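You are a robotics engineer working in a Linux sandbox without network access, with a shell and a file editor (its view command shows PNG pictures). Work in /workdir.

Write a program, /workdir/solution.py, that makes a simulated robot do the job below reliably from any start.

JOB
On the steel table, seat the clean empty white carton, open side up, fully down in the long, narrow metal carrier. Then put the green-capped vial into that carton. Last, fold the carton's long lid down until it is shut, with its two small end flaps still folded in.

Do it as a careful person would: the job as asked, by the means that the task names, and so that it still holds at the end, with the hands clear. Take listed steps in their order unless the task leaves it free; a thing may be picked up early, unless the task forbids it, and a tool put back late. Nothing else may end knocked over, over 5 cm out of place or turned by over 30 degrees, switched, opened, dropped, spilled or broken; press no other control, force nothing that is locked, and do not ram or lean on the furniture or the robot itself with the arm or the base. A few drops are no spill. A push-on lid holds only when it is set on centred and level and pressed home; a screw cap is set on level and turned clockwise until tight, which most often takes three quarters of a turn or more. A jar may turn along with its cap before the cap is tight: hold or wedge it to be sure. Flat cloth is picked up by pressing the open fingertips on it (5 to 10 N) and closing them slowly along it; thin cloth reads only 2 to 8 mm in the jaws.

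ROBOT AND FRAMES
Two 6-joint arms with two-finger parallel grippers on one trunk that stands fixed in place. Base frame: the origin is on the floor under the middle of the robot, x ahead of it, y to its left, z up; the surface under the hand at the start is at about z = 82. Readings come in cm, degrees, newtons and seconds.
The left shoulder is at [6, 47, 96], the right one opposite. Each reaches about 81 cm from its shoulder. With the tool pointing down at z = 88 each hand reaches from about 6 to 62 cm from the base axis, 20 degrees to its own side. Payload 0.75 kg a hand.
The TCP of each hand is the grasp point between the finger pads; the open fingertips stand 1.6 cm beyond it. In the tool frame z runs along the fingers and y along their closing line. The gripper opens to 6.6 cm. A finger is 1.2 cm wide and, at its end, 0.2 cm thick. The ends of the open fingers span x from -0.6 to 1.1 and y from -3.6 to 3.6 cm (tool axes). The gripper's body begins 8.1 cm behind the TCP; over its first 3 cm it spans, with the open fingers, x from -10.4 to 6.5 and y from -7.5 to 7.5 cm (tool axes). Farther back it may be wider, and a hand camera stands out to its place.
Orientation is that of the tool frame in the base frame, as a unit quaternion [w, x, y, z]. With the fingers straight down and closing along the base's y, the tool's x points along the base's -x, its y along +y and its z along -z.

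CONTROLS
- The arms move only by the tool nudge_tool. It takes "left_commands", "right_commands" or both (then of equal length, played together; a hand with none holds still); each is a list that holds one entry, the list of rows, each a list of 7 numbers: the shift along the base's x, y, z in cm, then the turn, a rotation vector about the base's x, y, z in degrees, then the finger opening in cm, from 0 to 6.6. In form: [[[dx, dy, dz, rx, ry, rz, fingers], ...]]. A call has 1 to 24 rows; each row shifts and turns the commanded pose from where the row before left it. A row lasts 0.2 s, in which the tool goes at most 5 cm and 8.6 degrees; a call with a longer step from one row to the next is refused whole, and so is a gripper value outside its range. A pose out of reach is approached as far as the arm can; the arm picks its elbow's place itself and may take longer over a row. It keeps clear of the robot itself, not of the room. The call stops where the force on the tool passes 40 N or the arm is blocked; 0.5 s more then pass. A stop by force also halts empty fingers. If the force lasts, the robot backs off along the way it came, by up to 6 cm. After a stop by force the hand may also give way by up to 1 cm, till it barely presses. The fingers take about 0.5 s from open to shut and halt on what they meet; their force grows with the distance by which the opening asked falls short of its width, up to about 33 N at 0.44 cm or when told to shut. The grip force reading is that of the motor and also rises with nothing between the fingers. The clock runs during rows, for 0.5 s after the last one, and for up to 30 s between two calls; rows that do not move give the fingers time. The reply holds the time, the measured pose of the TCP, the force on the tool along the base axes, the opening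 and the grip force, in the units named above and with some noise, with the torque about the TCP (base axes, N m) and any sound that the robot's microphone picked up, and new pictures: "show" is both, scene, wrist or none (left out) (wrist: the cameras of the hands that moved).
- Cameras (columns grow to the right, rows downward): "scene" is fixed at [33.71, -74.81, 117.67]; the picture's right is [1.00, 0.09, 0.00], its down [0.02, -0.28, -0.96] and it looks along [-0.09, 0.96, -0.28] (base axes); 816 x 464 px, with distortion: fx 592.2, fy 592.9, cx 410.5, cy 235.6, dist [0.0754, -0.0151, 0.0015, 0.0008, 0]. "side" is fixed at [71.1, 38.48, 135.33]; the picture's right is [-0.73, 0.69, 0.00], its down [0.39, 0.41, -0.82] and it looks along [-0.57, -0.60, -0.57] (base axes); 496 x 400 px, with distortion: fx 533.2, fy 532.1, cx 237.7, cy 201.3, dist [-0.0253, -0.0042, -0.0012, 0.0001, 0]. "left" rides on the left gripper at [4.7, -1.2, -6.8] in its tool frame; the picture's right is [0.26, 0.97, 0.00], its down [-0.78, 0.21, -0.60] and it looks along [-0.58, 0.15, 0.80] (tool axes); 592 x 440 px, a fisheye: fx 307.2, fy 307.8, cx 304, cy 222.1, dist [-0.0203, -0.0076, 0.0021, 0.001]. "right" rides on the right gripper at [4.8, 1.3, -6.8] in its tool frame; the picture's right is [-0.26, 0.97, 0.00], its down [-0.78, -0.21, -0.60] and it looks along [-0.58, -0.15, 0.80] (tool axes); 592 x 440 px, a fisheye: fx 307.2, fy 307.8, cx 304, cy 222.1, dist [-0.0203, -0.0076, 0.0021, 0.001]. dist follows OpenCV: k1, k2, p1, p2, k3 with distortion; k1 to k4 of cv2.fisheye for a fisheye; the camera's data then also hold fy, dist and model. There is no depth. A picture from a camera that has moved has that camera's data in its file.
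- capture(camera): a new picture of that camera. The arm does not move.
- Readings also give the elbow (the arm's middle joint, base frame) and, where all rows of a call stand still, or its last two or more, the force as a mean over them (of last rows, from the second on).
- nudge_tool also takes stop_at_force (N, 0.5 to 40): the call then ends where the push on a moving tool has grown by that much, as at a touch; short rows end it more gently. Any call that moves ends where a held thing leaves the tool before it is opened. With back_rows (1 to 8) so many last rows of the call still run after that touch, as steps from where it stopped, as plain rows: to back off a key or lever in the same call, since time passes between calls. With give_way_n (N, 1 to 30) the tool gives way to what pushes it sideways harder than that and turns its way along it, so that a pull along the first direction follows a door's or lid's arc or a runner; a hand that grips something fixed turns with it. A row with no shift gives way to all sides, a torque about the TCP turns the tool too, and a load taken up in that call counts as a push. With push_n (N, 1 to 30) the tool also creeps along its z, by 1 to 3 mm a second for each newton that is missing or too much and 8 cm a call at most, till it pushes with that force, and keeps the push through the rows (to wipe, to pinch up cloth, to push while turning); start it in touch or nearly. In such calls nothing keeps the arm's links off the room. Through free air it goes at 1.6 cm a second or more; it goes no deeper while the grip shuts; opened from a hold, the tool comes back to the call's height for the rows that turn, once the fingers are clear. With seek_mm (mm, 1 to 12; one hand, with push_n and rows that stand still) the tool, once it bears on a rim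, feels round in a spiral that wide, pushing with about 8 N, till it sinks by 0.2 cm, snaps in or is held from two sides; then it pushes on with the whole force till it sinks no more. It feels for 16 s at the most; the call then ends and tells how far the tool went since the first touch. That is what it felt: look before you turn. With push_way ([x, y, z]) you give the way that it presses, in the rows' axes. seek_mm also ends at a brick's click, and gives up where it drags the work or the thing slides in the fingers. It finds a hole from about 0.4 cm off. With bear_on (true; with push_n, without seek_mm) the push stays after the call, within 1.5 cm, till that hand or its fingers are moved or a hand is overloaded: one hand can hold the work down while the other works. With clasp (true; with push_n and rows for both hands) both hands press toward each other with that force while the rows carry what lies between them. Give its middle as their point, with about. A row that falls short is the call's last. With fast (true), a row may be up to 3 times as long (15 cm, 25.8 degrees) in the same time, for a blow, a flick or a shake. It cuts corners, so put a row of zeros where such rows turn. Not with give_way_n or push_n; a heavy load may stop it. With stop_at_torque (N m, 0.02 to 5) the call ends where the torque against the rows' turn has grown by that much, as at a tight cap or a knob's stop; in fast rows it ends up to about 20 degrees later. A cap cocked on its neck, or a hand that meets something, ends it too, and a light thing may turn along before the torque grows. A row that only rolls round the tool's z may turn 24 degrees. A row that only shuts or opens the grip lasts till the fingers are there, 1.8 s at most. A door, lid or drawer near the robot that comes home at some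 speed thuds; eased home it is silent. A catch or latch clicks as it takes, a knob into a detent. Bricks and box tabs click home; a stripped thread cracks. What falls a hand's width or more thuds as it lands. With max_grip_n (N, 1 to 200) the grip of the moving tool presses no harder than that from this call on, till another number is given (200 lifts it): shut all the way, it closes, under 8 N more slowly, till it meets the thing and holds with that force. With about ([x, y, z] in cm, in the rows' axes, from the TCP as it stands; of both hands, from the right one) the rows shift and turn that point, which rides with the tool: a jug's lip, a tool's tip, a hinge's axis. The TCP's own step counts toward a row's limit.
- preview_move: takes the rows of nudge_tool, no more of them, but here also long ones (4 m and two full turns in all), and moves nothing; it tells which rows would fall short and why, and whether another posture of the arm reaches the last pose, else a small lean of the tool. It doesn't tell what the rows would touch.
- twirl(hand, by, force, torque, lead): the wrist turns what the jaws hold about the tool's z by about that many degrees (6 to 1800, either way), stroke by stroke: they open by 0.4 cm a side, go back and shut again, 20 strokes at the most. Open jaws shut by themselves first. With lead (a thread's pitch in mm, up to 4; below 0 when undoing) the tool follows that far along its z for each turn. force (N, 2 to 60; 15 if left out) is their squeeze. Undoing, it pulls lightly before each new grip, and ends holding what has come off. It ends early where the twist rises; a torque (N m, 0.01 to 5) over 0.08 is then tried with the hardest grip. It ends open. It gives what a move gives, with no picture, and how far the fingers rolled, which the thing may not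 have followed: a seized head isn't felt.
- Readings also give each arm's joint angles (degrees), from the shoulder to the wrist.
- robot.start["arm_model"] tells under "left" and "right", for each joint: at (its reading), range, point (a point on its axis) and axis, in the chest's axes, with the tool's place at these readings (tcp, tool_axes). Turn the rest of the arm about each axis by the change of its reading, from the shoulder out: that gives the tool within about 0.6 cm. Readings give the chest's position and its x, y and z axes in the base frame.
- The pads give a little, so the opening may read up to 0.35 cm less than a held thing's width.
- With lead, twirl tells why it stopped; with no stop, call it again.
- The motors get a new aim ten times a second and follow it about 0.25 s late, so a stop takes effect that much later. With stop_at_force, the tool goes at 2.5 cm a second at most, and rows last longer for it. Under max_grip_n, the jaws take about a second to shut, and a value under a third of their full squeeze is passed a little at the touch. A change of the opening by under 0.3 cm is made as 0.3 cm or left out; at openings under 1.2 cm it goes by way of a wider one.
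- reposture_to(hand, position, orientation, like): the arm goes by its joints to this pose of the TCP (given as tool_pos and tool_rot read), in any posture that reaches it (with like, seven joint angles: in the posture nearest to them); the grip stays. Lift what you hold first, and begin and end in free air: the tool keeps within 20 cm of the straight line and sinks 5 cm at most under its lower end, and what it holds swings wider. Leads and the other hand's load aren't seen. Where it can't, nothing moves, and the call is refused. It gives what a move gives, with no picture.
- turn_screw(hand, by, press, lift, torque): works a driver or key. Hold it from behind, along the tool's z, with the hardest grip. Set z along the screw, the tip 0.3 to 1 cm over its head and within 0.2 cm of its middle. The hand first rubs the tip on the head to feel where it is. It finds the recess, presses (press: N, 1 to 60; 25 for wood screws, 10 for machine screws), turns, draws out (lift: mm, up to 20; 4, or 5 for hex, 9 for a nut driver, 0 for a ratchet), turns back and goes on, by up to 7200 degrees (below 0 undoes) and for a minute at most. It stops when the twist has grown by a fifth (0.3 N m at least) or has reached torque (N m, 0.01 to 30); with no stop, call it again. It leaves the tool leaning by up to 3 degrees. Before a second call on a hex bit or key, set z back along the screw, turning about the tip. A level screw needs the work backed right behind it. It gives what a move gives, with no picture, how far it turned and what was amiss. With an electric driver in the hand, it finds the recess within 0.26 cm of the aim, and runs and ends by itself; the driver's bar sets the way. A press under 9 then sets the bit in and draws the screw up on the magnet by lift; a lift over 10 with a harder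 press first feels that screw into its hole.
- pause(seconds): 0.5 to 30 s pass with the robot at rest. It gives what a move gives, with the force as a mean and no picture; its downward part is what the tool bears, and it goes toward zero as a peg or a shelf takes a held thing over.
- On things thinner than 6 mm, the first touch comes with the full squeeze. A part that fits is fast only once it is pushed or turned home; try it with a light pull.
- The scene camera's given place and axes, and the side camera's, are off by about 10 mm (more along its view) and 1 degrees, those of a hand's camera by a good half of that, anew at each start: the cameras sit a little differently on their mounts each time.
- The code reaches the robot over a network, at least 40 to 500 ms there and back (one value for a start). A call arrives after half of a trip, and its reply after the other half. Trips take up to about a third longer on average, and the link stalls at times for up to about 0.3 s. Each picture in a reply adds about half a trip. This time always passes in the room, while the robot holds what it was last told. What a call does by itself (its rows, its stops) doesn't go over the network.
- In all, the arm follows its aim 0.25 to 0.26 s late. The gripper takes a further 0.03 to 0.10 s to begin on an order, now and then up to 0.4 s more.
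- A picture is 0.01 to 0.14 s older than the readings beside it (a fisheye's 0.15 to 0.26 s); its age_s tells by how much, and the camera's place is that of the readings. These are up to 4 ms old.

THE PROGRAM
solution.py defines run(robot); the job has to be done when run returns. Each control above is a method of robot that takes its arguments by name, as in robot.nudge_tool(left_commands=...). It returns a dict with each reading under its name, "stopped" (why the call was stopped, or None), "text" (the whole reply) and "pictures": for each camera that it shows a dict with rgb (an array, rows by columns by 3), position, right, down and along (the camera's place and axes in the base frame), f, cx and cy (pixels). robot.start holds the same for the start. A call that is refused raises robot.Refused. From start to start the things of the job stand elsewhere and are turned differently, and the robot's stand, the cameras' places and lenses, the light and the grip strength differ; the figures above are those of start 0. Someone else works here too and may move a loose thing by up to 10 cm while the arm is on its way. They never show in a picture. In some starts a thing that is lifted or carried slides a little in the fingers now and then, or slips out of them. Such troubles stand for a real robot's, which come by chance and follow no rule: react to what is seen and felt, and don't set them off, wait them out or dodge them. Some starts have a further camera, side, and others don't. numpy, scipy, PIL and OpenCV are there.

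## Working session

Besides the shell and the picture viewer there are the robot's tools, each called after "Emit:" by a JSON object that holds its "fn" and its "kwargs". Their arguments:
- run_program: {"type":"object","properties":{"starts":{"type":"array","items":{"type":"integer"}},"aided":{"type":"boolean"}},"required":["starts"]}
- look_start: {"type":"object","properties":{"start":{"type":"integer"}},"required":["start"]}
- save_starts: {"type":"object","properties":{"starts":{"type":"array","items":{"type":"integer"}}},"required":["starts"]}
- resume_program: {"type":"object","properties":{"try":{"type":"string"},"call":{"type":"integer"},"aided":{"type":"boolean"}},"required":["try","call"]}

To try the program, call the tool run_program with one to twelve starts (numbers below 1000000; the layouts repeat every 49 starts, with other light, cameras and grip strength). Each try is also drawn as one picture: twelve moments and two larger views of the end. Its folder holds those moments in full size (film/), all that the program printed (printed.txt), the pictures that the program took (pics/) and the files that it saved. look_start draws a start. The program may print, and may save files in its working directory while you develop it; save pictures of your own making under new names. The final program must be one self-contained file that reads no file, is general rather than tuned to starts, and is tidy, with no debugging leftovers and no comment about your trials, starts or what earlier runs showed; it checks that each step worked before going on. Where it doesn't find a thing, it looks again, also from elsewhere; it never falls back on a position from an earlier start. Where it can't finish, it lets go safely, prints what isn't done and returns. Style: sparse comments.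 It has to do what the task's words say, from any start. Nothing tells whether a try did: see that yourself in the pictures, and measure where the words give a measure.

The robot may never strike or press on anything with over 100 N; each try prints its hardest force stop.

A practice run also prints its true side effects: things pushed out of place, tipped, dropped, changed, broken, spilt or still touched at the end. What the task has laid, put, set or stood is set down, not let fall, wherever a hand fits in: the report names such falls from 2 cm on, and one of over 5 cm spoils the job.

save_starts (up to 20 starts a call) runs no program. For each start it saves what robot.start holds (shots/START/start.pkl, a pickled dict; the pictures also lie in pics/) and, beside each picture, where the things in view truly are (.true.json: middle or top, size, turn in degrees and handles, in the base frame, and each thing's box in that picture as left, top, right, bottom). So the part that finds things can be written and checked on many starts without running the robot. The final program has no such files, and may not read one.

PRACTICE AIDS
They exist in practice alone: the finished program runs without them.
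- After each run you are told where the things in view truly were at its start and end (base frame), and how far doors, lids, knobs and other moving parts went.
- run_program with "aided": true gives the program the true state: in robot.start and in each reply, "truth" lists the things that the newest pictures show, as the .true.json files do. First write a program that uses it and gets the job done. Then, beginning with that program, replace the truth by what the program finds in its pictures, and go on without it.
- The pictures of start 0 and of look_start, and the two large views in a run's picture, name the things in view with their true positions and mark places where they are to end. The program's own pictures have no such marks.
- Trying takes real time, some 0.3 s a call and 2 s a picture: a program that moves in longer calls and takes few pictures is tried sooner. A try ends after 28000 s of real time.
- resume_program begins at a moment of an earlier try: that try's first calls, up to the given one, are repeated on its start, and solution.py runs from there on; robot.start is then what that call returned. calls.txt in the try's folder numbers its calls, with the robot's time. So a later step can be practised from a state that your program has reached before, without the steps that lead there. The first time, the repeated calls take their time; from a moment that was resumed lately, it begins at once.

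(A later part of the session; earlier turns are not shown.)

```bash
cd /workdir; cat dev/p3_vis.py
```

```text
from p2_arm import *


# ---------------------------------------------------------------- shapes

HALF_WIDTH, HALF_LENGTH, RIM = 1.86, 5.9, 4.02
HINGE = np.array([1.77, 0.0, 4.08])
LID_WIDTH, LID_OPEN = 3.86, 130
MOUTH = 3.0
PLATE, WALL_TOP = 0.4, 3.62
CAP_HEIGHT, CAP_SPAN = 3.6, 1.55


class Shape:
    """Straight edges to match in pictures, and the rectangles that may hide them."""

    def __init__(self, edges, faces=(), spacing=0.3):
        self.edges, self.faces = np.array(edges, float), np.array(faces, float).reshape(-1, 3, 3)
        points, directions, owner = [], [], []
        for i, (a, b) in enumerate(self.edges):
            n = max(2, round(norm(b - a) / spacing))
            points += [a + (b - a) * (k + 0.5) / n for k in range(n)]
            directions += [unit(b - a)] * n
            owner += [i] * n
        self.points, self.directions, self.owner = np.array(points), np.array(directions), np.array(owner)
        k = np.arange(len(points))
        self.near = (self.owner[:, None] == self.owner) * np.exp(-0.5 * ((k[:, None] - k) / 1.5) ** 2)
        self.normals = np.cross(self.faces[:, 1], self.faces[:, 2])

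    @cached_property
    def coarse(self):
        return Shape(self.edges, self.faces, 0.8)

    def hides(self, eye, points):
        corner, u, v = self.faces.transpose(1, 0, 2)
        n, ray = self.normals, points - eye
        t = ((corner - eye) * n).sum(1) / (ray @ n.T + 1e-12)
        a = (((eye - corner) * u).sum(1) + t * (ray @ u.T)) / (u * u).sum(1)
        b = (((eye - corner) * v).sum(1) + t * (ray @ v.T)) / (v * v).sum(1)
        off = np.abs(points @ n.T - (corner * n).sum(1)) / norm(n, axis=1)
        return ((t > 0) & (t < 1) & (off > 0.03) & (np.abs(a - 0.5) < 0.5) & (np.abs(b - 0.5) < 0.5)).any(1)


def block(x, y0, y1, z0, z1, foot=True):
    corners = [(-x, y0), (x, y0), (x, y1), (-x, y1)]
    edges, faces = [], [[(-x, y0, z1), (2 * x, 0, 0), (0, y1 - y0, 0)]]
    for a, b in zip(corners, corners[1:] + corners[:1]):
        edges.append([(*a, z1), (*b, z1)])
        if z1 - z0 > 0.6:
            edges.append([(*a, z0), (*a, z1)])
        if foot:
            edges.append([(*a, z0), (*b, z0)])
        faces.append([(*a, z0), (b[0] - a[0], b[1] - a[1], 0), (0, 0, z1 - z0)])
    return edges, faces


def lid_way(angle):
    return np.array([-np.cos(np.radians(angle)), 0, np.sin(np.radians(angle))])


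@cache
def carton_shape(lid=LID_OPEN):
    """The carton: y along it, the lid's hinge on the +x side, the origin under its middle."""
    edges, faces = block(HALF_WIDTH, -HALF_LENGTH, HALF_LENGTH, 0, RIM)
    faces[0][0] = (-HALF_WIDTH, -HALF_LENGTH, RIM - 0.1)
    along, out = np.array([0, HALF_LENGTH, 0]), lid_way(lid) * LID_WIDTH
    a, b = HINGE - along, HINGE + along
    edges[3] = [a - [0.03, 0, 0], b - [0.03, 0, 0]]
    edges += [[a + out, b + out], [a, a + out], [b, b + out]]
    faces.append([a, 2 * along, out])
    for s in (-1, 1):
        edges += [[(-0.6, s * MOUTH, RIM), (1.6, s * MOUTH, RIM)], [(-1.76, s * 5.3, RIM), (-1.32, s * 3.6, RIM)]]
    return Shape(edges, faces)


def carrier_shape():
    """The carrier: a plate with two end walls and a block behind each."""
    parts = [block(2.36, -10.2, 10.2, 0, PLATE, foot=False),
             block(2.33, -6.5, -6.17, PLATE, WALL_TOP), block(2.33, 6.2, 6.49, PLATE, WALL_TOP),
             block(2.05, -9.72, -6.5, PLATE, 2.25), block(2.12, 6.49, 9.85, PLATE, 1.22)]
    return Shape([e for edges, _ in parts for e in edges], [f for _, faces in parts for f in faces])


def finger_points(outline, gap, side):
    return np.array([(x, side * (gap / 2 + out), z) for x, out, z in outline])


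FINGER_EDGES = [[(1.2, 1.135, -0.6), (0.8, 0.285, 1.4)], [(0.65, 0, 1.6), (-0.1, 0, 1.59)],
                [(-0.27, 0.02, 1.4), (-1.43, 0.33, -1.8)]]


# ---------------------------------------------------------------- pictures

class View:
    def __init__(self, picture, T=None):
        self.rgb = picture["rgb"]
        self.h, self.w = self.rgb.shape[:2]
        self.T = camera_pose(picture) if T is None else T
        self.f = np.array([picture["f"], picture.get("fy", picture["f"])])
        self.centre = np.array([picture["cx"], picture["cy"]])
        self.k = np.r_[picture.get("dist", []), np.zeros(5)]
        self.fisheye = picture.get("model") == "fisheye"
        smooth = cv2.GaussianBlur(self.rgb.astype(np.float32), (0, 0), 0.7)
        grey = smooth.mean(2)
        self.features = np.dstack([grey, (smooth[..., 0] - smooth[..., 2]) * 0.5, (smooth[..., 1] - grey) * 0.7])
        self.free = np.pad(np.ones((self.h - 2, self.w - 2), np.uint8), 1)
        if self.fisheye:
            v, u = np.mgrid[:self.h, :self.w]
            self.free[np.hypot(u - self.centre[0], v - self.centre[1]) > self.f[0]] = 0
        self.maps = None
        self.block([])

    def block(self, clumps):
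        """Leaves out what lies behind these clumps of points, given in the camera's frame."""
        for clump in clumps:
            cv2.fillConvexPoly(self.free, cv2.convexHull(self.pixels(clump).round().astype(np.int32)), 0)
        self.room = cv2.distanceTransform(self.free, cv2.DIST_L2, 3)

    def pixels(self, P):
        x, y, z, k = P[..., 0], P[..., 1], P[..., 2], self.k
        if self.fisheye:
            r = np.hypot(x, y) + 1e-9
            t = np.arctan2(r, z)
            u = t * t
            g = t * (1 + u * (k[0] + u * (k[1] + u * (k[2] + u * k[3])))) / r
            return np.stack([x * g, y * g], -1) * self.f + self.centre
        z = np.maximum(z, 1e-3)
        x, y = np.clip(x / z, -1.2, 1.2), np.clip(y / z, -1.2, 1.2)
        u = x * x + y * y
        g = 1 + u * (k[0] + u * (k[1] + u * k[4]))
        return np.stack([x * g + 2 * k[2] * x * y + k[3] * (u + 2 * x * x),
                         y * g + k[2] * (u + 2 * y * y) + 2 * k[3] * x * y], -1) * self.f + self.centre

    def rays(self, uv):
        d = (np.asarray(uv, float) - self.centre) / self.f
        r = norm(d, axis=-1, keepdims=True) + 1e-9
        t, k = r, self.k
        for _ in range(8):
            u = t * t
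            t = r / (1 + u * (k[0] + u * (k[1] + u * (k[2] + u * k[3]) * self.fisheye)))
        t = t if self.fisheye else np.arctan(t)
        return np.concatenate([d * np.sin(t) / r, np.cos(t)], -1) @ self.T[:3, :3].T

    def where(self, points):
        return self.pixels(apply(inv(self.T), points))

    def shows(self, points, margin=3):
        return sample(self.room, self.where(np.reshape(points, (-1, 3)))) > margin

    def project(self, shape, T):
        C = inv(self.T) @ T
        P = apply(C, shape.points)
        uv = self.pixels(P)
        tangent = (self.pixels(P + 0.02 * shape.directions @ C[:3, :3].T) - uv) / 0.02
        scale = norm(tangent, axis=1) + 1e-9
        return P, uv, tangent[:, ::-1] * [1, -1] / scale[:, None], scale

    def unhidden(self, shape, T, others=()):
        hidden = [other.hides(apply(inv(U), self.T[:3, 3]), apply(inv(U) @ T, shape.points))
                  for other, U in [(shape, T), *others]]
        return ~np.any(hidden, 0)

    def visible(self, shape, T, uv, others=()):
        return (sample(self.room, uv) > 3) & self.unhidden(shape, T, others)

    def edge_maps(self):
        if self.maps is None:
            y, x = np.mgrid[-8:9, -8:9]
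            inside, maps = self.room > 4, []
            for a in np.arange(12) * np.pi / 12:
                n, t = x * np.cos(a) + y * np.sin(a), y * np.cos(a) - x * np.sin(a)
                kernel = n * np.exp(-n * n / 2 - t * t / 24)
                g = cv2.filter2D(self.features, -1, (kernel / (kernel * n).sum()).astype(np.float32))
                maps.append(np.einsum("ijk,ijk->ij", g, g) * inside)
            maps = np.array(maps)
            maps *= maps >= 0.5 * maps.max(0)
            maps = np.array([cv2.GaussianBlur(cv2.dilate(m / (m + 4), np.ones((3, 3))), (0, 0), 1.2) for m in maps])
            self.maps = (maps - cv2.GaussianBlur(maps.mean(0), (0, 0), 8)) * inside
        return self.maps


def sample(image, uv):
    uv = np.asarray(uv, np.float32)
    found = cv2.remap(image, uv.reshape(-1, uv.shape[-2], 2), None, cv2.INTER_LINEAR)
    return found.reshape(uv.shape[:-1] + image.shape[2:])


def edge_candidates(view, shape, T, reach, others):
    """For each point of the shape: the picture's edges across it, and how a twist of the shape moves it."""
    P, uv, n, scale = view.project(shape, T)
    seen = view.visible(shape, T, uv, others)
    offsets = np.arange(-reach - 1, reach + 1.01, 0.5)
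    across = uv[:, None] + offsets[:, None] * n[:, None]
    profile = sample(view.features, across)
    slope = (profile[:, 4:] - profile[:, :-4]) / 2 * (sample(view.room, across[:, 2:-2]) > 2.5)[..., None]
    near = shape.near[seen] * seen
    near = (near / near.sum(1, keepdims=True)).astype(np.float32)
    g = norm((near @ slope.reshape(len(slope), -1)).reshape(-1, *slope.shape[1:]), axis=2)
    before, middle, after = g[:, :-2], g[:, 1:-1], g[:, 2:]
    peak = (middle >= before) & (middle > after)
    place = offsets[3:-3] + peak * 0.25 * (before - after) / np.minimum(before - 2 * middle + after, -1e-6)
    moves = np.stack([((view.pixels(P + 0.01 * e) - uv) * n).sum(1) / 0.01 for e in (inv(view.T) @ T)[:3, :3].T], 1)
    jacobian = np.c_[np.radians(np.cross(shape.points, moves)), moves]
    return place, peak * middle ** 2 / (middle ** 2 + 6), jacobian[seen], np.minimum(1, scale[seen] * 0.06)


def fit(pairs, start, turn_sd, shift_sd, reaches=(6, 4, 3, 2), others=()):
    """Fits one pose to (view, shape) pairs; the deviations are about and along the base's axes.
    Returns the share of the edges that the pictures bear out, and the pose."""
    axes = np.kron(np.eye(2), start[:3, :3])
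    prior = axes.T @ np.diag(np.r_[turn_sd, shift_sd] ** -2.0) @ axes
    T = start
    for reach in reaches:
        found = [edge_candidates(view, shape, T, reach, others) for view, shape in pairs]
        place, strength, A, worth = map(np.concatenate, zip(*found))
        if len(A) < 12:
            return 0.0, T
        back = np.r_[rotvec(T[:3, :3].T @ start[:3, :3]), T[:3, :3].T @ (start[:3, 3] - T[:3, 3])]
        x = np.zeros(6)
        for blur in np.geomspace(reach * 0.5, max(reach * 0.2, 0.7), 6):
            w = strength * np.exp(-0.5 * ((place - (A @ x)[:, None]) / blur) ** 2)
            total = w.sum(1)
            weight = worth * total / (total + 0.15) / (4 * blur ** 2)
            wanted = (w * place).sum(1) / (total + 1e-9)
            x = np.linalg.solve(A.T @ (A * weight[:, None]) + prior, A.T @ (weight * wanted) + prior @ back)
        T = T @ pose(rot(x[:3]), x[3:])
    hits = (strength * np.exp(-0.5 * (place - (A @ x)[:, None]) ** 2)).max(1)
    return float(hits @ worth / (worth.sum() + 5)), T


def slide(view, shape, T, half, turns, others=()):
    """Slides the shape about on its level round T. Returns a (score, pose) for each turn, the best first."""
    maps = view.edge_maps()
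    step = norm(T[:3, 3] - view.T[:3, 3]) / view.f[0] * 3.5
    n = int(np.ceil(half / step))
    grid = (np.mgrid[-n:n + 1, -n:n + 1].reshape(2, -1) * step).astype(np.float32)
    found = []
    for turn in turns:
        U = pose(rz(turn) @ T[:3, :3], T[:3, 3])
        P, uv, normal, scale = view.project(shape, U)
        seen = view.unhidden(shape, U, others)
        if seen.sum() < 10:
            continue
        P, uv, normal = P[seen], uv[seen].astype(np.float32) + 0.5, normal[seen]
        worth = np.minimum(1, scale[seen] * step / 3.5).astype(np.float32)
        moves = np.stack([view.pixels(P + e) - view.pixels(P - e) for e in view.T[:2, :3]], -1).astype(np.float32) / 2
        u = np.clip(uv[:, :1] + moves[:, 0] @ grid, 0, view.w - 1).astype(np.int32)
        v = np.clip(uv[:, 1:] + moves[:, 1] @ grid, 0, view.h - 1).astype(np.int32)
        bins = np.round(np.arctan2(normal[:, 1], normal[:, 0]) / np.pi * 12).astype(np.int32) % 12
        scores = worth @ maps.ravel()[(bins[:, None] * view.h + v) * view.w + u]
        best = scores.argmax()
        U[:2, 3] += grid[:, best]
        found.append((float(scores[best] / (worth.sum() + 0.1 * len(shape.points))), U))
    return sorted(found, key=lambda c: -c[0])


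def rate(view, shape, poses):
    """How well the picture's edges bear out each of these like poses."""
    maps, T = view.edge_maps(), poses[len(poses) // 2]
    _, _, normal, scale = view.project(shape, T)
    seen = view.unhidden(shape, T)
    C = inv(view.T) @ poses
    uv = view.pixels(shape.points[seen] @ C[:, :3, :3].transpose(0, 2, 1) + C[:, None, :3, 3]) + 0.5
    u, v = np.clip(uv, 0, [view.w - 1, view.h - 1]).astype(np.int32).transpose(2, 0, 1)
    bins = np.round(np.arctan2(normal[seen, 1], normal[seen, 0]) / np.pi * 12).astype(np.int32) % 12
    return maps[bins, v, u] @ np.minimum(1, scale[seen] * 0.06)


def distinct(found, count):
    kept = []
    for score, T in sorted(found, key=lambda c: -c[0]):
        if len(kept) < count and all(far > 2.5 or turn > 20 for far, turn in (apart(T, U) for _, U in kept)):
            kept.append((score, T))
    return kept


def match(view, shape, guess, half, turns, others=(), tilt_sd=3.0, height_sd=1.0):
    """The best (score, pose) of the shape near the guess."""
    starts = slide(view, shape.coarse, guess, half, turns, others)[:2]
    fits = [fit([(view, shape)], T, [tilt_sd, tilt_sd, 5], [1, 1, height_sd], others=others) for _, T in starts]
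    return max(fits, key=lambda c: c[0], default=(0.0, guess))


def scan(view, shape, tiles, half, count=4):
    """Looks for the shape at any turn round each of the tiles' poses."""
    found = []
    for T in tiles:
        corners = apply(pose(p=T[:3, 3]), [(0, 0, 2), (4, 4, 2), (-4, 4, 2), (4, -4, 2), (-4, -4, 2)])
        if view.shows(corners).sum() >= 2:
            found += distinct(slide(view, shape.coarse, T, half, range(0, 360, 6))[:8], 2)
    found = [match(view, shape, T, 1.5, (-3, 0, 3), tilt_sd=2.0) for _, T in distinct(found, 2 * count)]
    return distinct(found, count)


def find_mount(mount, shots):
    """The hand camera's true place on the hand, from the fingers in (picture, opening) shots."""
    grid = np.mgrid[-1.3:1.31:0.1, -1.3:1.31:0.1, -2.7:2.71:0.18].reshape(3, -1).T
    pairs, scores = [], -0.002 * ((grid / [0.33, 0.33, 0.75]) ** 2).sum(1)
    for picture, gap in shots:
        view = View(picture, np.eye(4))
        edges = [apply(inv(mount), finger_points(edge, gap, s)[::-s]) for s in (1, -1) for edge in FINGER_EDGES]
        pairs.append((view, Shape(edges, spacing=0.1)))
        rough = Shape(edges, spacing=0.4)
        outward = view.project(rough, np.eye(4))[2]
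        uv = view.pixels(rough.points + grid[:, None])
        light = np.log(view.features[..., 0] + 10)
        contrast = sample(light, uv + 3 * outward) - sample(light, uv - 3 * outward)
        scores = scores + np.clip(contrast, -0.3, 0.9).mean(1) / len(shots)
    _, T = fit(pairs, pose(p=grid[scores.argmax()]), [0.05] * 3, [1] * 3, (4, 3))
    score, T = fit(pairs, pose(p=T[:3, 3]), [0.4] * 3, [1] * 3, (3, 2, 2))
    return mount @ inv(T), score
```

```bash
cd /workdir; cat dev/p4_hand.py dev/p5_plan.py
```

```text
from p3_vis import *


# ---------------------------------------------------------------- colours

def greenness(view):
    return view.features[..., 2] / 0.7 / (view.features[..., 0] + 19)


def green_caps(view):
    """The green blobs of a picture, each as the place where a cap of the known size would look so, and its ray."""
    green = greenness(view) * view.free
    count, labels, stats, _ = cv2.connectedComponentsWithStats((green > 0.14).astype(np.uint8))
    caps = []
    for i in range(1, count):
        if not 15 < stats[i, 4] < 12000:
            continue
        blob = labels == i
        excess = view.features[..., 2]
        around = cv2.dilate(blob.astype(np.uint8), np.ones((5, 5))) > 0
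        v, u = np.nonzero(around & (excess > 0.45 * np.median(excess[blob])))
        hull = cv2.convexHull(np.c_[u, v].astype(np.float32))[:, 0]
        rays = view.rays(hull)
        ray = unit(view.rays(hull.min(0) / 2 + hull.max(0) / 2))
        across = unit(cross(ray, view.T[:3, 1]))
        flat = (rays / (rays @ ray)[:, None]) @ np.array([across, cross(ray, across)]).T
        middle = (flat.min(0) + flat.max(0)) / 2
        width = norm(flat[:, None] - flat, axis=2).max() + 0.5 / view.f[0]
        if cv2.contourArea(flat.astype(np.float32)) > 0.18 * width ** 2:
            ray = unit(ray + middle[0] * across + middle[1] * cross(ray, across))
            caps.append((view.T[:3, 3] + ray * CAP_SPAN / width, ray))
    return caps


def share(view, mask, points):
    seen = view.shows(points)
    return sample(mask.astype(np.float32), view.where(points))[seen].mean() if seen.any() else 0.0


def patch(T, x, y, z):
    return apply(T, [(a, b, z) for a in np.linspace(-x, x, 7) for b in np.linspace(*y, 15)])


def is_filled(view, carton):
    blue = -view.features[..., 1] * 2 / (view.features[..., 0] + 19) > 0.45
    return share(view, blue, patch(carton, 1.6, (-5.5, 5.5), 3.9)) > 0.04


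# ---------------------------------------------------------------- hands

TIP_MIDDLE = np.array([0.28, 0, TIP])
# Cuts through a finger in the tool's frame: z, x from, x to, and how far its two faces lie out from the opening.
FINGER_CUTS = np.array([(-8, -2.4, 2.2, 0.5, 4.2), (-4.5, -2.4, 2.2, 0.5, 3.6), (-3.2, -1.9, 2.0, 0.3, 2.9),
                        (-1.7, -1.4, 1.4, 0.1, 1.6), (-0.6, -1.0, 1.2, 0, 1.14), (TIP, -0.2, 0.76, 0, 0.2)])
BODY = [(x, y * w, z) for x, w, z in [(6.7, 3.2, -6.5), (5, 3.2, -6.2), (3.3, 3.2, -7), (-10.4, 3, -8.1), (-6, 3, -8.1),
                                      (0, 7.5, -8.1), (0, 5.5, -6.3)] for y in (-1, 0, 1)]
CLEAR = 9.0


def finger_corners(gap, z):
    low, high, inner, outer = (np.interp(z, FINGER_CUTS[:, 0], column) for column in FINGER_CUTS.T[1:])
    return np.array([[np.c_[x, s * (gap / 2 + y), z] for x in (low, high) for y in (inner, outer)] for s in (-1, 1)])


def finger_clumps(gap):
    corners = finger_corners(gap, np.linspace(-7, TIP, 16))
    return [finger[:, i:i + 2].reshape(-1, 3) for finger in corners for i in range(15)]


@cache
def tool_points(gap):
    """Points on the fingers and the gripper's body."""
    return np.concatenate([finger_corners(gap, np.linspace(-4.5, TIP, 32)).reshape(-1, 3), BODY])


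def pointing(heading, tilt):
    """The tool pointing down and tilted toward the heading, with its camera behind."""
    return rz(heading) @ ry(-tilt) @ DOWN


def tip_at(R, point):
    return pose(R, point - R @ TIP_MIDDLE)


def vantage(R, points, margin, height=CLEAR):
    """The pose from which the hand camera has all the points before it."""
    P = points @ R
    foot = R @ [P[:, 0].max() + margin - 4.7, (P[:, 1].min() + P[:, 1].max()) / 2, P[:, 2].mean()]
    return pose(R, foot + R[:, 2] * ((TABLE + height - foot[2]) / R[2, 2] - TIP))


class Hand(Arm):
    def __init__(self, robot, side):
        super().__init__(robot, side)
        self.home = pose(DOWN, [28, np.sign(self.chain.shoulder[1]) * 38, TABLE + 25])
        self.parked = False
        self.mount, self.mount_score = find_mount(self.nominal, [(robot.start["pictures"][side], self.gap)])

    def view(self, picture):
        view = View(picture, self.T @ self.mount)
        view.block([apply(inv(self.mount), clump) for clump in finger_clumps(self.gap)])
        return view

    def picture(self):
        self.send([], 1)
        picture = self.robot.capture(camera=self.side)["pictures"][self.side]
        self.reading = camera_pose(picture) @ inv(self.nominal)
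        return picture

    def look(self):
        return self.view(self.picture())

    def level(self, view, T, height):
        """Corrects the readings and the view so that the thing at T stands upright at its height."""
        before = self.T
        self.skew = levelling(T) @ self.skew
        self.offset = self.offset + UP * (height - (self.T @ inv(before) @ T)[2, 3])
        view.T = self.T @ self.mount
        return self.T @ inv(before) @ T

    def strain(self, *goals):
        """How awkward the worst of these poses is: a straight elbow makes the arm stop and stray."""
        worst = 0
        for goal in goals:
            q = self.solve(goal)
            if q is None or q[2] < 36 or q[4] < 20 or abs(q[5]) > 163 or abs(q[3]) > 100:
                return np.inf
            worst = max(worst, (max(0, 60 - q[2]) / 8) ** 2 + (q[5] / 150) ** 4)
        return worst

    def heading(self, point):
        x, y = point[:2] - self.chain.shoulder[:2]
        return np.degrees(np.arctan2(y, x))

    def perch(self, T):
        """A pose over T and all that stands on the table."""
        inward = rz(self.heading(T[:3, 3])) @ [-1, 0, 0]
        over = raised(T, max(0, TABLE + 15 - T[2, 3]))
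        return min((shifted(over, inward * d) for d in (0, 2, 4, 6)), key=lambda U: max(2, self.strain(U)))

    def travel(self, goal):
        self.parked = False
        far, turn = apart(self.T, goal)
        if far < 12 and turn < 25 and self.T[2, 3] > TABLE + CLEAR:
            return self.move(goal, step=1.5)
        self.withdraw()
        self.move(self.perch(self.T), step=2)
        for _ in range(3):
            if self.swing(self.perch(goal)):
                return self.move(goal, step=1.5)
        raise Trouble("the arm is blocked")

    def move(self, *goals, step=1.0):
        if not self.glide(*goals, step=step):
            raise Trouble("the arm was stopped: %s" % self.reply["stopped"])

    def withdraw(self):
        """Straight up out of whatever the fingers are in."""
        for height in (6, 8, CLEAR + TIP):
            goal = raised(self.T, TABLE + height - self.T[2, 3])
            if goal[2, 3] > self.T[2, 3] + 0.5 and self.solve(goal, 1) is not None:
                self.glide(goal)

    def park(self):
        if not self.parked:
            self.travel(self.home)
            self.parked = True

    def level_path(self, start, goal):
        """Poses from start to goal that keep a held thing upright, turning the way that the wrist allows."""
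        turn = yaw_of(goal[:3, :3] @ start[:3, :3].T)
        ends = apply(start, self.chain.wrist), apply(goal, self.chain.wrist)
        for way in (turn, turn - 360 * np.sign(turn)):
            rest = rotvec((rz(way) @ start[:3, :3]).T @ goal[:3, :3])
            path = []
            for t in np.linspace(0, 1, 2 + int(max(abs(way) / 10, norm(ends[1] - ends[0]) / 3))):
                R = rz(way * t) @ start[:3, :3] @ rot(rest * t)
                path.append(pose(R, ends[0] + t * (ends[1] - ends[0]) - R @ self.chain.wrist))
            joints = [self.solve(T, 2) for T in path]
            if all(q is not None for q in joints) and np.abs(np.diff(joints, axis=0)).max() < 45:
                return path
        raise Trouble("there is no level way there")
from p4_hand import *


# ---------------------------------------------------------------- room to move

# Boxes in a thing's own frame: x from, x to, y from, y to, top.
LID_BOXES = [(1.77 + 0.64 * r, 4.3, -5.9, 5.9, 4.2 + 0.77 * r) for r in np.linspace(0, LID_WIDTH, 14)]
CARTON_BOXES = np.array([(-1.9, -1.8, -5.9, 5.9, RIM), (-1.9, 1.9, -5.9, -MOUTH, RIM), (-1.9, 1.9, MOUTH, 5.9, RIM)] + LID_BOXES)
CARRIER_BOXES = np.array([(-2.4, 2.4, -10.2, 10.2, PLATE), (-2.4, 2.4, -6.5, -6.2, WALL_TOP),
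                          (-2.4, 2.4, 6.2, 6.5, WALL_TOP), (-2.1, 2.1, -9.8, -6.5, 2.3), (-2.1, 2.1, 6.5, 9.8, 2.3)])
FILLED_BOXES = np.array([(-1.9, 1.9, -5.9, 5.9, 4.2), (-1.8, 1.8, -7.1, -5.8, 6.9), (-1.8, 1.8, 5.8, 7.1, 6.9)] + LID_BOXES)
VIAL_BOXES = np.array([(-0.8, 0.8, -0.8, 0.8, 3.8)])
CARTON_POINTS = np.array([(x, y, z) for x, z in [(-1.9, 0), (0, 0), (1.9, 0), (3, 5.3), (4.3, 6.9)]
                          for y in np.linspace(-5.9, 5.9, 9)])
VIAL_POINTS = np.array([(x, y, 0) for x in (-0.8, 0.8) for y in (-0.8, 0.8)])


def lack(points, obstacles, margin):
    """How far the points must rise to be clear of the (pose, boxes) obstacles."""
    worst = TABLE - points[:, 2].min()
    for T, boxes in obstacles:
        x, y, z = apply(inv(T), points).T[:, :, None]
        over = (x > boxes[:, 0] - margin) & (x < boxes[:, 1] + margin) & (y > boxes[:, 2] - margin) & (y < boxes[:, 3] + margin)
        if over.any():
            worst = max(worst, (boxes[:, 4] - z)[over].max())
    return worst


# ---------------------------------------------------------------- grips and routes

PINCH, VIAL_OPEN, VIAL_FREE = 2.2, 3.6, 2.2
CARRY = 6.0
RELAY = 6.0

Grip = namedtuple("Grip", "cost T")
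Leg = namedtuple("Leg", "cost hand grip source target")


def carton_grips():
    """Pinches on the wall opposite the lid, the hand leaning along the carton, as near the camera's end as the flap allows."""
    grips = []
    for side, tilt in product((1, -1), range(-20, 46, 5)):
        c, s = np.cos(np.radians(tilt)), np.sin(np.radians(tilt))
        back = min(1.6, 2.5 - 0.9 / c - 1.8 * s)
        T = tip_at(pointing(90 * side, tilt), [-HALF_WIDTH, -side * back, RIM - 1.8 * c])
        grips.append(Grip(((tilt - 5) / 18) ** 2, T))
    return grips


def vial_grips():
    return [Grip((tilt / 22) ** 2, tip_at(R, 3.0 * UP + 0.9 * R[:, 2])) for tilt in range(0, 46, 5) for R in [pointing(0, tilt)]]


def vial_places(carton):
    return [(0.3 * abs(y) + abs(x), carton @ pose(rz(turn), [x, y, 0.35]))
            for x, y in [(0, 0), (0.4, 0), (0, 1.5), (0, -1.5)] for turn in range(0, 360, 15)]


def best_place(hand, grip, places, gap, obstacles, margin=0.8, drop=0.0):
    """The (cost, pose) of the easiest of the (cost, pose) places with this grip; a thing may be let go from up to drop higher."""
    best = np.inf, None
    for cost, T in places:
        G = T @ grip.T
        if cost < best[0]:
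            cost += hand.strain(G, raised(G, CARRY))
        if cost < best[0]:
            short = max(0, lack(apply(G, tool_points(gap)), obstacles, margin))
            cost += 4 * short + 8 * max(0, short - drop)
            best = min(best, (cost, raised(T, min(short, drop))), key=lambda b: b[0])
    return best


def best_leg(hands, grips, take, put):
    legs = [Leg(np.inf, None, None, None, None)]
    for hand, grip in product(hands, grips):
        bound = min(leg.cost for leg in legs) - grip.cost
        first, source = take(hand, grip) if bound > 0 else (np.inf, None)
        if first < bound:
            second, target = put(hand, grip)
            legs.append(Leg(grip.cost + first + second, hand, grip.T, source, target))
    return min(legs, key=lambda leg: leg.cost)


def route(hands, grips, take, put, stops):
    """The first leg of the easiest way, direct or by a stop on the table; take, put and the stops rate a hand and grip."""
    grips = sorted(grips, key=lambda grip: grip.cost)
    best = best_leg(hands, grips, take, put)
    cost, direct = best.cost, True
    if cost > RELAY:
        take, put = remembered(take), remembered(put)
        for stop in stops():
            second = best_leg(hands, grips[::2], put, stop).cost + RELAY
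            first = best_leg(hands, grips[::2], take, stop) if second < cost else None
            if first and first.cost + second < cost:
                best, cost, direct = first, first.cost + second, False
    if cost == np.inf:
        raise Trouble("it is out of reach")
    return best._replace(cost=cost), direct


def remembered(rate):
    known = {}

    def recall(hand, grip):
        key = hand.side, id(grip)
        if key not in known:
            known[key] = rate(hand, grip)
        return known[key]
    return recall


def lid_push(R, along, angle, off=0.0):
    """The pose in the carton's frame at which the shut fingers touch the back of the lid.
    They slide toward the hinge as it shuts, so that they bear down on the carton and don't shove it."""
    way, out = lid_way(angle), lid_way(angle + 90)
    radius = np.interp(angle, (30, 105), (2.0, 3.1))
    points = (tool_points(0.0)[:-len(BODY)] - TIP_MIDDLE) @ R.T
    depth = (-points @ out)[points @ way < LID_WIDTH - radius].max()
    return tip_at(R, HINGE + [0, along, 0] + radius * way + (depth + off) * out)


def plan_fold(hands, carton, obstacles):
    """The easiest (cost, hand, turn in the carton's frame, place along the lid) for folding the lid."""
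    best = np.inf, None, None, None
    for tilt, side, along, hand in product(range(0, 46, 5), (1, -1), (0, 1, 2, 3), hands):
        R, along = pointing(90 * side, tilt), -side * along
        astride = [carton @ tip_at(R, [x, along, z]) for x, z in [(1.8, 8.5), (1.8, 4.7), (0.9, 3), (0, 3)]]
        cost = (tilt / 25) ** 2 + abs(along) / 3
        if cost < best[0]:
            cost += hand.strain(*astride, carton @ tip_at(R, [3.8, along, 8.5]))
        if cost < best[0]:
            cost += 8 * max(0, lack(np.concatenate([apply(T, tool_points(OPEN)) for T in astride[:3]]), obstacles, 0.5))
            best = min(best, (cost, hand, R, along), key=lambda b: b[0])
    return best
```

```bash
cd /workdir; cat dev/p6_job.py
```

```text
from p5_plan import *


# ---------------------------------------------------------------- finding things

CARTON, CARRIER = carton_shape(LID_OPEN), carrier_shape()
TILES = [on_table(x, y) for x in range(23, 64, 10) for y in range(-25, 26, 10)]


def grounded(view, T):
    """The pose turned about the camera till it stands on the table."""
    eye = view.T[:3, 3]
    ray = T[:3, 3] - eye
    return on_table(*(eye[:2] + unit(ray[:2]) * np.sqrt(max(1, ray @ ray - (eye[2] - TABLE) ** 2))), yaw_of(T))


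def alike(A, B):
    return norm(A[:2, 3] - B[:2, 3]) < 4.5 and abs(wrap(yaw_of(A) - yaw_of(B), 180)) < 15


def round_about(T):
    return [on_table(T[0, 3] + x, T[1, 3] + y) for x in (-9, 0, 9) for y in (-9, 0, 9)]


def held_pose(view, carton):
    """The (score, pose) of the carton in a pinch, in which it can slide and pitch only in the plane of its wall."""
    view.T = inv(carton) @ view.T

    def refine(T):
        return fit([(view, CARTON)], T, [4, 0.7, 0.7], [0.06, 0.4, 0.4], (10, 7, 4, 3))
    score, T = refine(np.eye(4))
    if score < 0.7:
        pivot = pose(p=3 * UP)
        turns = [pivot @ pose(rx(a)) @ inv(pivot) for a in np.arange(-20, 21, 2)]
        poses = np.array([shifted(U, [0, y, z]) for U in turns
                          for y in np.arange(-1.5, 1.51, 0.1) for z in np.arange(-1.2, 1.21, 0.12)])
        best = [refine(poses[i]) for i in np.argsort(-rate(view, CARTON.coarse, poses))[:30:6]]
        score, T = max([(score + 0.05, T)] + best, key=lambda c: c[0])
    view.T = carton @ view.T
    return score, carton @ T


def lid_angle(view, carton, others):
    scores = {a: fit([(view, carton_shape(a))], carton, [0.5] * 3, [0.1] * 3, (3, 2), others)[0] for a in range(0, 166, 5)}
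    log("lids", scores=np.array(list(scores.values())))
    return max(scores, key=scores.get)


class Scene:
    """What is known of the things on the table, and the looks that tell it."""

    def __init__(self, robot):
        self.robot = robot
        self.hands = [Hand(robot, side) for side in ("left", "right")]
        self.carton = self.carrier = self.vial = None
        self.lid = LID_OPEN
        self.filled = []
        pictures = robot.start["pictures"]
        self.fixed = [name for name in ("scene", "side") if name in pictures]
        self.first_views = [View(pictures[name]) for name in self.fixed] + [h.view(pictures[h.side]) for h in self.hands]

    def get_ready(self):
        for hand in self.hands:
            hand.sync()
            hand.park()
            if hand.mount_score < 0.85:
                shots = [(self.robot.start["pictures"][hand.side], self.robot.start[hand.side + "_opening"])]
                hand.mount, hand.mount_score = find_mount(hand.nominal, shots + [(hand.picture(), hand.gap)])
        self.carrier, self.carton = (next(iter(self.sightings(self.first_views, shape, TILES)), None) for shape in (CARRIER, CARTON))
        self.vial = next(iter(self.caps(self.first_views)), None)

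    def use(self, hand):
        for other in self.hands:
            if other is not hand:
                other.park()
        return hand

    def fixed_views(self):
        return [View(self.robot.capture(camera=name)["pictures"][name]) for name in self.fixed]

    def overviews(self):
        """Sets of pictures of the table, each from somewhere else."""
        self.use(None)
        yield self.fixed_views()
        for x, y in [(28, 12), (28, -12), (40, 16), (40, -12), (16, 2)]:
            hand = self.use(self.hands[int(y < 0)])
            hand.travel(pose(pointing(hand.heading(np.array([x, y])) / 3, 10), [x, y, TABLE + 22]))
            yield [hand.look()]

    def look_at(self, points, along=None, margin=2.5):
        """Takes a picture of the points with the hand that gets there best."""
        best = np.inf, None, None
        for hand, tilt in product(self.hands, (0, 10, 20, 30, 45)):
            for heading in hand.heading(points.mean(0)) + np.arange(-90, 91, 15):
                G = vantage(pointing(heading, tilt), points, margin, 12)
                askew = 0 if along is None else np.sin(np.radians(heading - along)) ** 2
                cost = hand.strain(G) + (tilt / 20) ** 2 + 2 * askew + 0.7 * hand.parked
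                best = min(best, (cost, hand, G), key=lambda b: b[0])
        _, hand, G = best
        if hand is None:
            return None, None
        self.use(hand).travel(G)
        return hand, hand.look()

    def sightings(self, views, shape, tiles):
        found = []
        for view in views:
            for score, T in scan(view, shape, tiles, 5.5):
                if shape is not CARRIER and score > 0.55 and is_filled(view, T):
                    self.note_filled(grounded(view, T))
                elif score > 0.5:
                    found.append((score, grounded(view, T)))
        found = [(score, T) for score, T in found if not any(alike(T, F) for F in self.filled)]
        pooled = [(sum((s - 0.45) ** 2 for s, U in found if alike(T, U)) + score / 100, T) for score, T in found]
        kept = []
        for _, T in sorted(pooled, key=lambda c: -c[0]):
            if not any(alike(T, U) for U in kept):
                kept.append(T)
        return kept

    def note_filled(self, T, close=False):
        if close:
            self.filled = [F for F in self.filled if not alike(F, T)]
        if not any(alike(F, T) for F in self.filled):
            self.filled.append(T)

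    def check_filled(self, view):
        for F in self.filled:
            if view.shows(apply(F, CARTON.points)).mean() > 0.7:
                score, T = match(view, CARTON, F, 3.5, range(-9, 10, 3), tilt_sd=1.5, height_sd=0.4)
                if score > 0.55 and is_filled(view, T):
                    self.note_filled(on_table(*T[:2, 3], yaw_of(T)), close=True)

    def in_carrier(self):
        """Whether the carton is in or on the carrier, seated or not."""
        if self.carton is None or self.carrier is None:
            return False
        x, y, _ = np.abs(apply(inv(self.carrier) @ self.carton, CARTON_POINTS[:27])).T
        return bool(((x < 1.8) & (y < 9.5)).any())

    def seat_error(self):
        """How far the carton is off the carrier's middle line; infinite unless it is flat down between the walls."""
        T = inv(self.carrier) @ self.carton
        x, y, z = T[:3, 3]
        flat = abs(y) < 0.7 and abs(z - PLATE) < 0.45 and tilt_of(T) < 4
        return abs(x) + 0.1 * abs(wrap(yaw_of(T), 180)) if flat else np.inf

    def beside(self, shape):
        other, T = (carton_shape(self.lid), self.carton) if shape is CARRIER else (CARRIER, self.carrier)
        return [] if T is None else [(other, T)]

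    def recognise(self, view, shape, guesses, half=3.0, turn=9):
        """The pose of the thing if it is near one of the guesses."""
        others = self.beside(shape)
        score, T = max((match(view, shape, guess, half, range(-turn, turn + 1, 3), others) for guess in guesses), key=lambda c: c[0])
        score, T = max((score, T), match(view, shape, T, 1.0, (0,), others), key=lambda c: c[0])
        log("recognise", view=view, shape=shape, T=T, score=score, guess=guesses[0])
        if score < (0.52 if shape is CARRIER else 0.6) or view.shows(apply(T, shape.points)).mean() < 0.55:
            return None
        if shape is not CARRIER and is_filled(view, T):
            return self.note_filled(grounded(view, T), close=True)
        return T

    def study(self, hand, view, shape):
        """Finds the thing anew in a view of all of it, and trues the hand's readings on what stands flat on the table."""
        together = self.in_carrier()
        if shape is CARRIER or together:
            T = self.recognise(view, CARRIER, [self.carrier])
            if T is None:
                return False
            T = hand.level(view, T, TABLE)
            if together:
                self.carton = T @ inv(self.carrier) @ self.carton
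            self.carrier = T
        if shape is not CARRIER:
            guesses = [self.carton]
            if together:
                flat = on_table(*self.carton[:2, 3], yaw_of(self.carton))
                guesses += [flat @ pose(rx(a), [0, 0, PLATE + abs(a) / 10]) for a in (-16, -8, 0, 8, 16)]
            T = self.recognise(view, shape, guesses)
            if T is None:
                return False
            self.carton = T if together else hand.level(view, T, TABLE)
        self.check_filled(view)
        return True

    def outline(self, shape):
        """The points that a view of the thing has to hold."""
        carrier = [apply(self.carrier, CARRIER.points)] if shape is CARRIER or self.in_carrier() else []
        return np.concatenate(carrier + ([] if shape is CARRIER else [apply(self.carton, shape.points)]))

    def locate(self, name):
        """Looks closely at the likeliest places of the carton or the carrier till one bears out."""
        shape = CARRIER if name == "carrier" else carton_shape(self.lid)
        last = getattr(self, name)
        elsewhere = (T for views in self.overviews() for T in self.sightings(views, shape, TILES)[:2])
        for guess in chain([] if last is None else [last], elsewhere):
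            for _ in range(2):
                setattr(self, name, guess)
                hand, view = self.look_at(self.outline(shape), yaw_of(guess) + 90)
                if hand is None:
                    break
                if self.study(hand, view, shape):
                    return
                guess = next(iter(self.sightings([view], shape, round_about(guess))), None)
                if guess is None:
                    break
        setattr(self, name, last)
        raise Trouble("the %s isn't found" % name)

    def sight(self, hand, R, shape):
        """Looks at a thing with the hand turned as it will be for the work, which cancels the arm's errors."""
        hand.opening = OPEN
        self.use(hand).travel(vantage(R, self.outline(shape), 1.0))
        view = hand.look()
        if not self.study(hand, view, shape):
            raise Trouble("a thing is no longer where it was")
        return view

    def refine(self, view, shape, guess, half=0.9, least=0.45):
        """The pose from a close view of a part of the thing."""
        score, T = match(view, shape, guess, half, (-2, 0, 2), self.beside(shape), 0.7, 0.25)
        log("refine", view=view, shape=shape, T=T, score=score, guess=guess)
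        if score < least:
            raise Trouble("a thing is no longer where it was")
        return T

    def caps(self, views):
        found = []
        for view in views:
            eye = view.T[:3, 3]
            for (point, ray), height in product(green_caps(view), (CAP_HEIGHT, 0.8)):
                far = (TABLE + height - eye[2]) / ray[2]
                odd = abs(np.log(norm(point - eye) / abs(far)))
                x, y, _ = eye + far * ray
                if far > 0 and odd < 0.35 and 12 < x < 70 and abs(y) < 42:
                    found.append((-odd - 0.1 * (height < 1) - far / 500, on_table(x, y)))
        return [T for _, T in distinct(found, 3)]

    def cap_near(self, view, guess, within):
        points = [p for p, _ in green_caps(view) if norm(p[:2] - guess[:2, 3]) < within and -1 < p[2] - TABLE < 6.5]
        cap = min(points, key=lambda p: norm(p[:2] - guess[:2, 3]), default=None)
        log("vial", view=view, cap=cap)
        return cap

    def locate_vial(self):
        elsewhere = (T for views in self.overviews() for T in self.caps(views))
        for guess in chain([] if self.vial is None else [self.vial], elsewhere):
            hand, view = self.look_at(apply(guess, VIAL_POINTS), margin=5)
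            cap = hand and self.cap_near(view, guess, 14)
            if cap is not None:
                self.vial = on_table(*cap[:2])
                return
        raise Trouble("the vial isn't found")

    def obstacles(self, *names):
        boxes = {"carton": CARTON_BOXES, "carrier": CARRIER_BOXES, "vial": VIAL_BOXES}
        known = [(getattr(self, name), boxes[name]) for name in names]
        return [(F, FILLED_BOXES) for F in self.filled] + [(T, b) for T, b in known if T is not None]

    def free_spots(self, points, yaws, obstacles):
        """Places on the table among the known things."""
        near = min(T[0, 3] for T in (self.carton, self.carrier, self.vial) if T is not None)
        for x, y, yaw in product(np.arange(near, near + 17, 3), range(-9, 16, 3), yaws):
            T = on_table(x, y, yaw)
            P = apply(T, points)
            if P[:, 0].min() > near - 2.5 and lack(P, obstacles, 2.0) <= 0:
                yield T


# ---------------------------------------------------------------- the job

class Job(Scene):
    def __init__(self, robot):
        super().__init__(robot)
        self.holding = None
        self.seated = self.loaded = self.shut = False

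    def carry(self, hand, goal, points, obstacles):
        """Lifts the held points clear of all on the way and takes them level to over the goal."""
        outline = np.concatenate([points, tool_points(0.0)])
        ends = [raised(T, TABLE + CARRY - apply(T, points)[:, 2].min()) for T in (hand.T, goal)]
        more = max(0, 0.7 + max(lack(apply(T, outline), obstacles, 1.2) for T in hand.level_path(*ends)))
        hand.move(*hand.level_path(*(raised(T, more) for T in ends)), step=1.5)

    def release(self, hand, opening):
        hand.jaws(opening)
        self.holding = None
        hand.move(raised(hand.T, 3), step=0.7)
        hand.withdraw()
        hand.opening = OPEN

    # -- the carton

    def plan_carton(self):
        around = self.obstacles("carrier", "vial")
        seats = []
        for end in (0, 180):
            T = self.carrier @ pose(rz(end), PLATE * UP)
            later = self.obstacles("carrier")
            load = min(grip.cost + best_place(self.hands[1], grip, vial_places(T)[:24], VIAL_FREE, later + [(T, CARTON_BOXES)], 0.3, 1.5)[0]
                       for grip in vial_grips()[::3])
            seats.append((min(plan_fold(self.hands, T, later)[0], 30) + min(load, 10), T))
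        easiest = min(cost for cost, _ in seats)

        def at(places):
            return lambda hand, grip: best_place(hand, grip, places, PINCH, around)
        return route(self.hands, carton_grips(), at([(0, self.carton)]), at([(cost - easiest, T) for cost, T in seats]),
                     lambda: (at([(0, T)]) for T in self.free_spots(CARTON_POINTS, range(0, 360, 20), around)))

    def pinch(self, hand, grip):
        """Takes the carton by its wall; returns the hand's pose in the carton's frame."""
        self.sight(hand, (self.carton @ grip)[:3, :3], CARTON)
        hand.opening = PINCH
        over = raised(self.carton @ grip, 3.2)
        hand.move(raised(over, 3), over)
        self.carton = self.refine(hand.look(), CARTON, self.carton)
        G = self.carton @ grip
        hand.move(raised(G, 2.4), G, step=0.6)
        hand.settle(G, 0.15, 2)
        if apart(hand.T, G)[0] > 0.6:
            raise Trouble("the fingers didn't get into the carton")
        hand.jaws(0, max_grip_n=200)
        self.holding = hand
        felt = inv(self.carton) @ hand.T
        return pose(grip[:3, :3], [grip[0, 3], *felt[1:3, 3]])

    def check_pinch(self, hand, view, grip):
        """The hand's pose in the carton's frame as it is now."""
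        expected = hand.T @ inv(grip)
        score, T = held_pose(view, expected)
        far, turn = apart(T, expected)
        log("held", view=view, hand=hand, grip=grip, score=score, slip=np.r_[(inv(expected) @ T)[1:3, 3], turn])
        if score < 0.45:
            raise Trouble("the carton isn't in the hand")
        return inv(T) @ hand.T if far > 0.3 or turn > 3 else grip

    def insert(self, hand, grip, seat):
        """Lowers the near end past its wall, moves up to that wall and brings the far end down."""
        near = np.sign(grip[1, 0])

        def at(shift, height, pitch):
            return seat @ pose(rx(-near * pitch), [0, near * shift, height]) @ grip
        hand.move(at(-0.6, 5, 7))
        hand.settle(at(-0.6, 5, 7), 0.15, 2)
        hand.move(at(-0.6, 3.2, 7), at(0.45, 3.2, 7), at(0.35, 2, 0), at(0.2, 0.7, 0), step=0.4)
        hand.settle(at(0.15, 0.7, 0), 0.1, 2)
        hand.move(at(0.15, -0.35, 0), step=0.3)
        log("inserted", hand=hand, err=(inv(seat) @ hand.T @ inv(grip))[:3, 3])

    def seat_carton(self):
        self.locate("carrier")
        self.locate("carton")
        if self.seat_error() < 1.0:
            self.seated = True
            return
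        leg, direct = self.plan_carton()
        log("leg", leg=leg, direct=direct)
        hand, target = self.use(leg.hand), leg.target
        if direct:
            end = inv(self.carrier) @ target
            self.sight(hand, (target @ leg.grip)[:3, :3], CARRIER)
            if not self.in_carrier():
                over = self.carrier @ end @ leg.grip
                hand.move(raised(over, 6), raised(over, 4.5))
                self.carrier = self.refine(hand.look(), CARRIER, self.carrier)
            carrier, target, trued = self.carrier, self.carrier @ end, (hand.skew, hand.offset)
        grip = self.pinch(hand, leg.grip)
        hand.move(raised(hand.T, 3))
        grip = self.check_pinch(hand, hand.look(), grip)
        around, points = self.obstacles("carrier", "vial"), apply(inv(grip), CARTON_POINTS)
        if not direct:
            self.carry(hand, target @ grip, points, around)
            grip = self.check_pinch(hand, hand.look(), grip)
            hand.move(raised(target @ grip, 1.5))
            hand.move(raised(target @ grip, -0.4), step=0.4)
            self.carton = target
            return self.release(hand, 1.6)
        hand.skew, hand.offset = trued
        self.carry(hand, target @ pose(p=[3.5, 4 * np.sign(grip[1, 0]), 0]) @ grip, points, around)
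        view = hand.look()
        grip = self.check_pinch(hand, view, grip)
        self.carton = hand.T @ inv(grip)
        self.carrier = self.refine(view, CARRIER, carrier, 2.0, 0.4)
        if apart(self.carrier, carrier)[0] > 0.8:
            target = self.carrier @ end
        hand.move(raised(target @ grip, self.carton[2, 3] - target[2, 3]))
        self.insert(hand, grip, target)
        self.check_pinch(hand, hand.look(), grip)
        self.carton, self.carrier = target, target @ inv(end)
        self.release(hand, 1.6)
        self.sight(hand, (target @ leg.grip)[:3, :3], CARTON)
        log("seat", error=self.seat_error(), rel=(inv(self.carrier) @ self.carton)[:3, 3])
        self.seated = self.seat_error() < 1.0

    # -- the vial

    def plan_vial(self):
        around, places = self.obstacles("carton", "carrier"), vial_places(self.carton)

        def at(T):
            turns = [(0, T @ pose(rz(turn))) for turn in range(0, 360, 15)]
            return lambda hand, grip: best_place(hand, grip, turns, VIAL_OPEN, around)
        return route(self.hands, vial_grips(), at(self.vial),
                     lambda hand, grip: best_place(hand, grip, places, VIAL_FREE, around, 0.3, 1.5),
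                     lambda: (at(T) for T in self.free_spots(VIAL_POINTS, [0], around)))

    def grasp_vial(self, hand, grip):
        hand.opening = VIAL_OPEN
        for height in (5.5, 3.2):
            G = self.vial @ grip
            back = shifted(G, height * (UP - G[:3, 2]) / 2)
            if height > 4:
                hand.travel(raised(back, TABLE + CLEAR + TIP - back[2, 3]))
            hand.move(back)
            cap = self.cap_near(hand.look(), self.vial, 4)
            if cap is None:
                raise Trouble("the vial is no longer where it was")
            hand.offset = hand.offset + UP * (TABLE + CAP_HEIGHT - cap[2])
            self.vial = pose(self.vial[:3, :3], [*cap[:2], TABLE])
        G = self.vial @ grip
        hand.move(shifted(G, -2.2 * G[:3, 2]), G, step=0.6)
        hand.settle(G, 0.15, 2)
        hand.jaws(0, max_grip_n=12)
        hand.send([], 2)
        if not 1.1 < hand.gap < 1.9:
            raise Trouble("the vial was missed")
        self.holding = hand

    def check_vial(self, hand, view, grip):
        cap = [apply(inv(hand.T @ inv(grip)), p) for p, _ in green_caps(view)]
        log("heldvial", view=view, hand=hand, grip=grip, cap=min(cap, key=norm, default=None))
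        if hand.gap < 1.0:
            self.holding = None
            raise Trouble("the vial slipped out")

    def load_vial(self):
        self.locate_vial()
        leg, direct = self.plan_vial()
        log("leg", leg=leg, direct=direct)
        hand, target, grip = self.use(leg.hand), leg.target, leg.grip
        if direct:
            place = inv(self.carton) @ target
            self.sight(hand, (target @ grip)[:3, :3], CARTON)
            target, trued = self.carton @ place, (hand.skew, hand.offset)
        self.vial = leg.source
        self.grasp_vial(hand, grip)
        hand.move(raised(hand.T, 3))
        self.check_vial(hand, hand.look(), grip)
        if direct:
            hand.skew, hand.offset = trued
        self.carry(hand, target @ grip, apply(inv(grip), VIAL_POINTS), self.obstacles("carrier", "carton"))
        view = hand.look()
        self.check_vial(hand, view, grip)
        if direct:
            self.carton = self.refine(view, CARTON, self.carton, 1.2)
            target = self.carton @ place
        G = target @ grip
        over = raised(G, 4.4 if direct else 1.5)
        hand.move(over)
        hand.settle(over, 0.1, 3)
        hand.move(G if direct else raised(G, -0.1), step=0.5)
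        log("lowered", hand=hand, err=(inv(target) @ hand.T @ inv(grip))[:3, 3])
        self.vial = target
        self.release(hand, VIAL_FREE if direct else VIAL_OPEN)
        if direct:
            view = self.sight(hand, G[:3, :3], CARTON)
            self.cap_near(view, self.carton, 8)
            self.loaded = True

    # -- the lid

    def squeeze(self, hand, R, along, middle):
        """Stands the lid up between the fingers, so that nothing shoves the carton, and centres the carton."""
        def at(x, z):
            return self.carton @ tip_at(R, [x, along, z])
        hand.move(at(1.8, 4.7), at(0.9, 4.7), at(0.9, 3.0), step=0.7)
        log("astride", hand=hand, err=(inv(at(0.9, 3.0) @ inv(hand.T) @ self.carton) @ self.carton)[:3, 3])
        for gap in (5.9, 5.3, 4.7):
            hand.opening = gap
            hand.move(at(gap / 2 - 2.3 + middle * (5.9 - gap) / 1.2, 3.0), step=0.25)
        hand.settle(at(middle, 3.0), 0.08, 3)
        hand.jaws(4.1)
        log("squeezed", view=hand.look(), middle=middle, at=apply(inv(self.carton) @ hand.T, TIP_MIDDLE))
        hand.jaws(5.2)
        self.carton = self.carton @ pose(p=[middle, 0, 0])
        hand.move(at(0.3, 8.8))

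    def fold_lid(self):
        _, hand, R, along = plan_fold(self.hands, self.carton, self.obstacles("carrier"))
        if hand is None:
            raise Trouble("the lid is out of reach")
        self.sight(hand, self.carton[:3, :3] @ R, CARTON)
        middle = (inv(self.carton) @ self.carrier)[0, 3]
        hand.move(self.carton @ tip_at(R, [1.8, along, 8.5]))
        self.carton = self.refine(hand.look(), CARTON, self.carton)
        self.squeeze(hand, R, along, middle)
        hand.opening = 0.0
        C = self.carton
        start = C @ shifted(lid_push(R, along, 105), [0.7, 0, 0])
        hand.move(raised(start, 1.8))
        hand.move(start)
        hand.move(*[C @ lid_push(R, along, a) for a in range(105, 15, -10)], step=0.4)
        hand.move(C @ lid_push(R, along, 10), C @ lid_push(R, along, 0), C @ lid_push(R, along, 0, -0.4), step=0.1)
        hand.move(raised(hand.T, 3))
        hand.withdraw()
        self.lid = 0
        view = self.sight(hand, C[:3, :3] @ R, carton_shape(0))
        self.lid = lid_angle(view, self.carton, self.beside(CARTON))
        log("shut", lid=self.lid, error=self.seat_error(), rel=(inv(self.carrier) @ self.carton)[:3, 3])
        self.shut = True

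    def let_go(self):
        for hand in self.hands:
            if self.holding is hand:
                hand.jaws(2.2)
                self.holding = None
            if not hand.parked:
                hand.withdraw()
                hand.opening = OPEN


def run(robot):
    job = Job(robot)
    job.get_ready()
    for _ in range(10):
        try:
            if not job.seated:
                job.seat_carton()
            elif not job.loaded:
                job.load_vial()
            elif not job.shut:
                job.fold_lid()
            else:
                break
        except Trouble as trouble:
            print("Trying again:", trouble)
            job.let_go()
    job.use(None)
```

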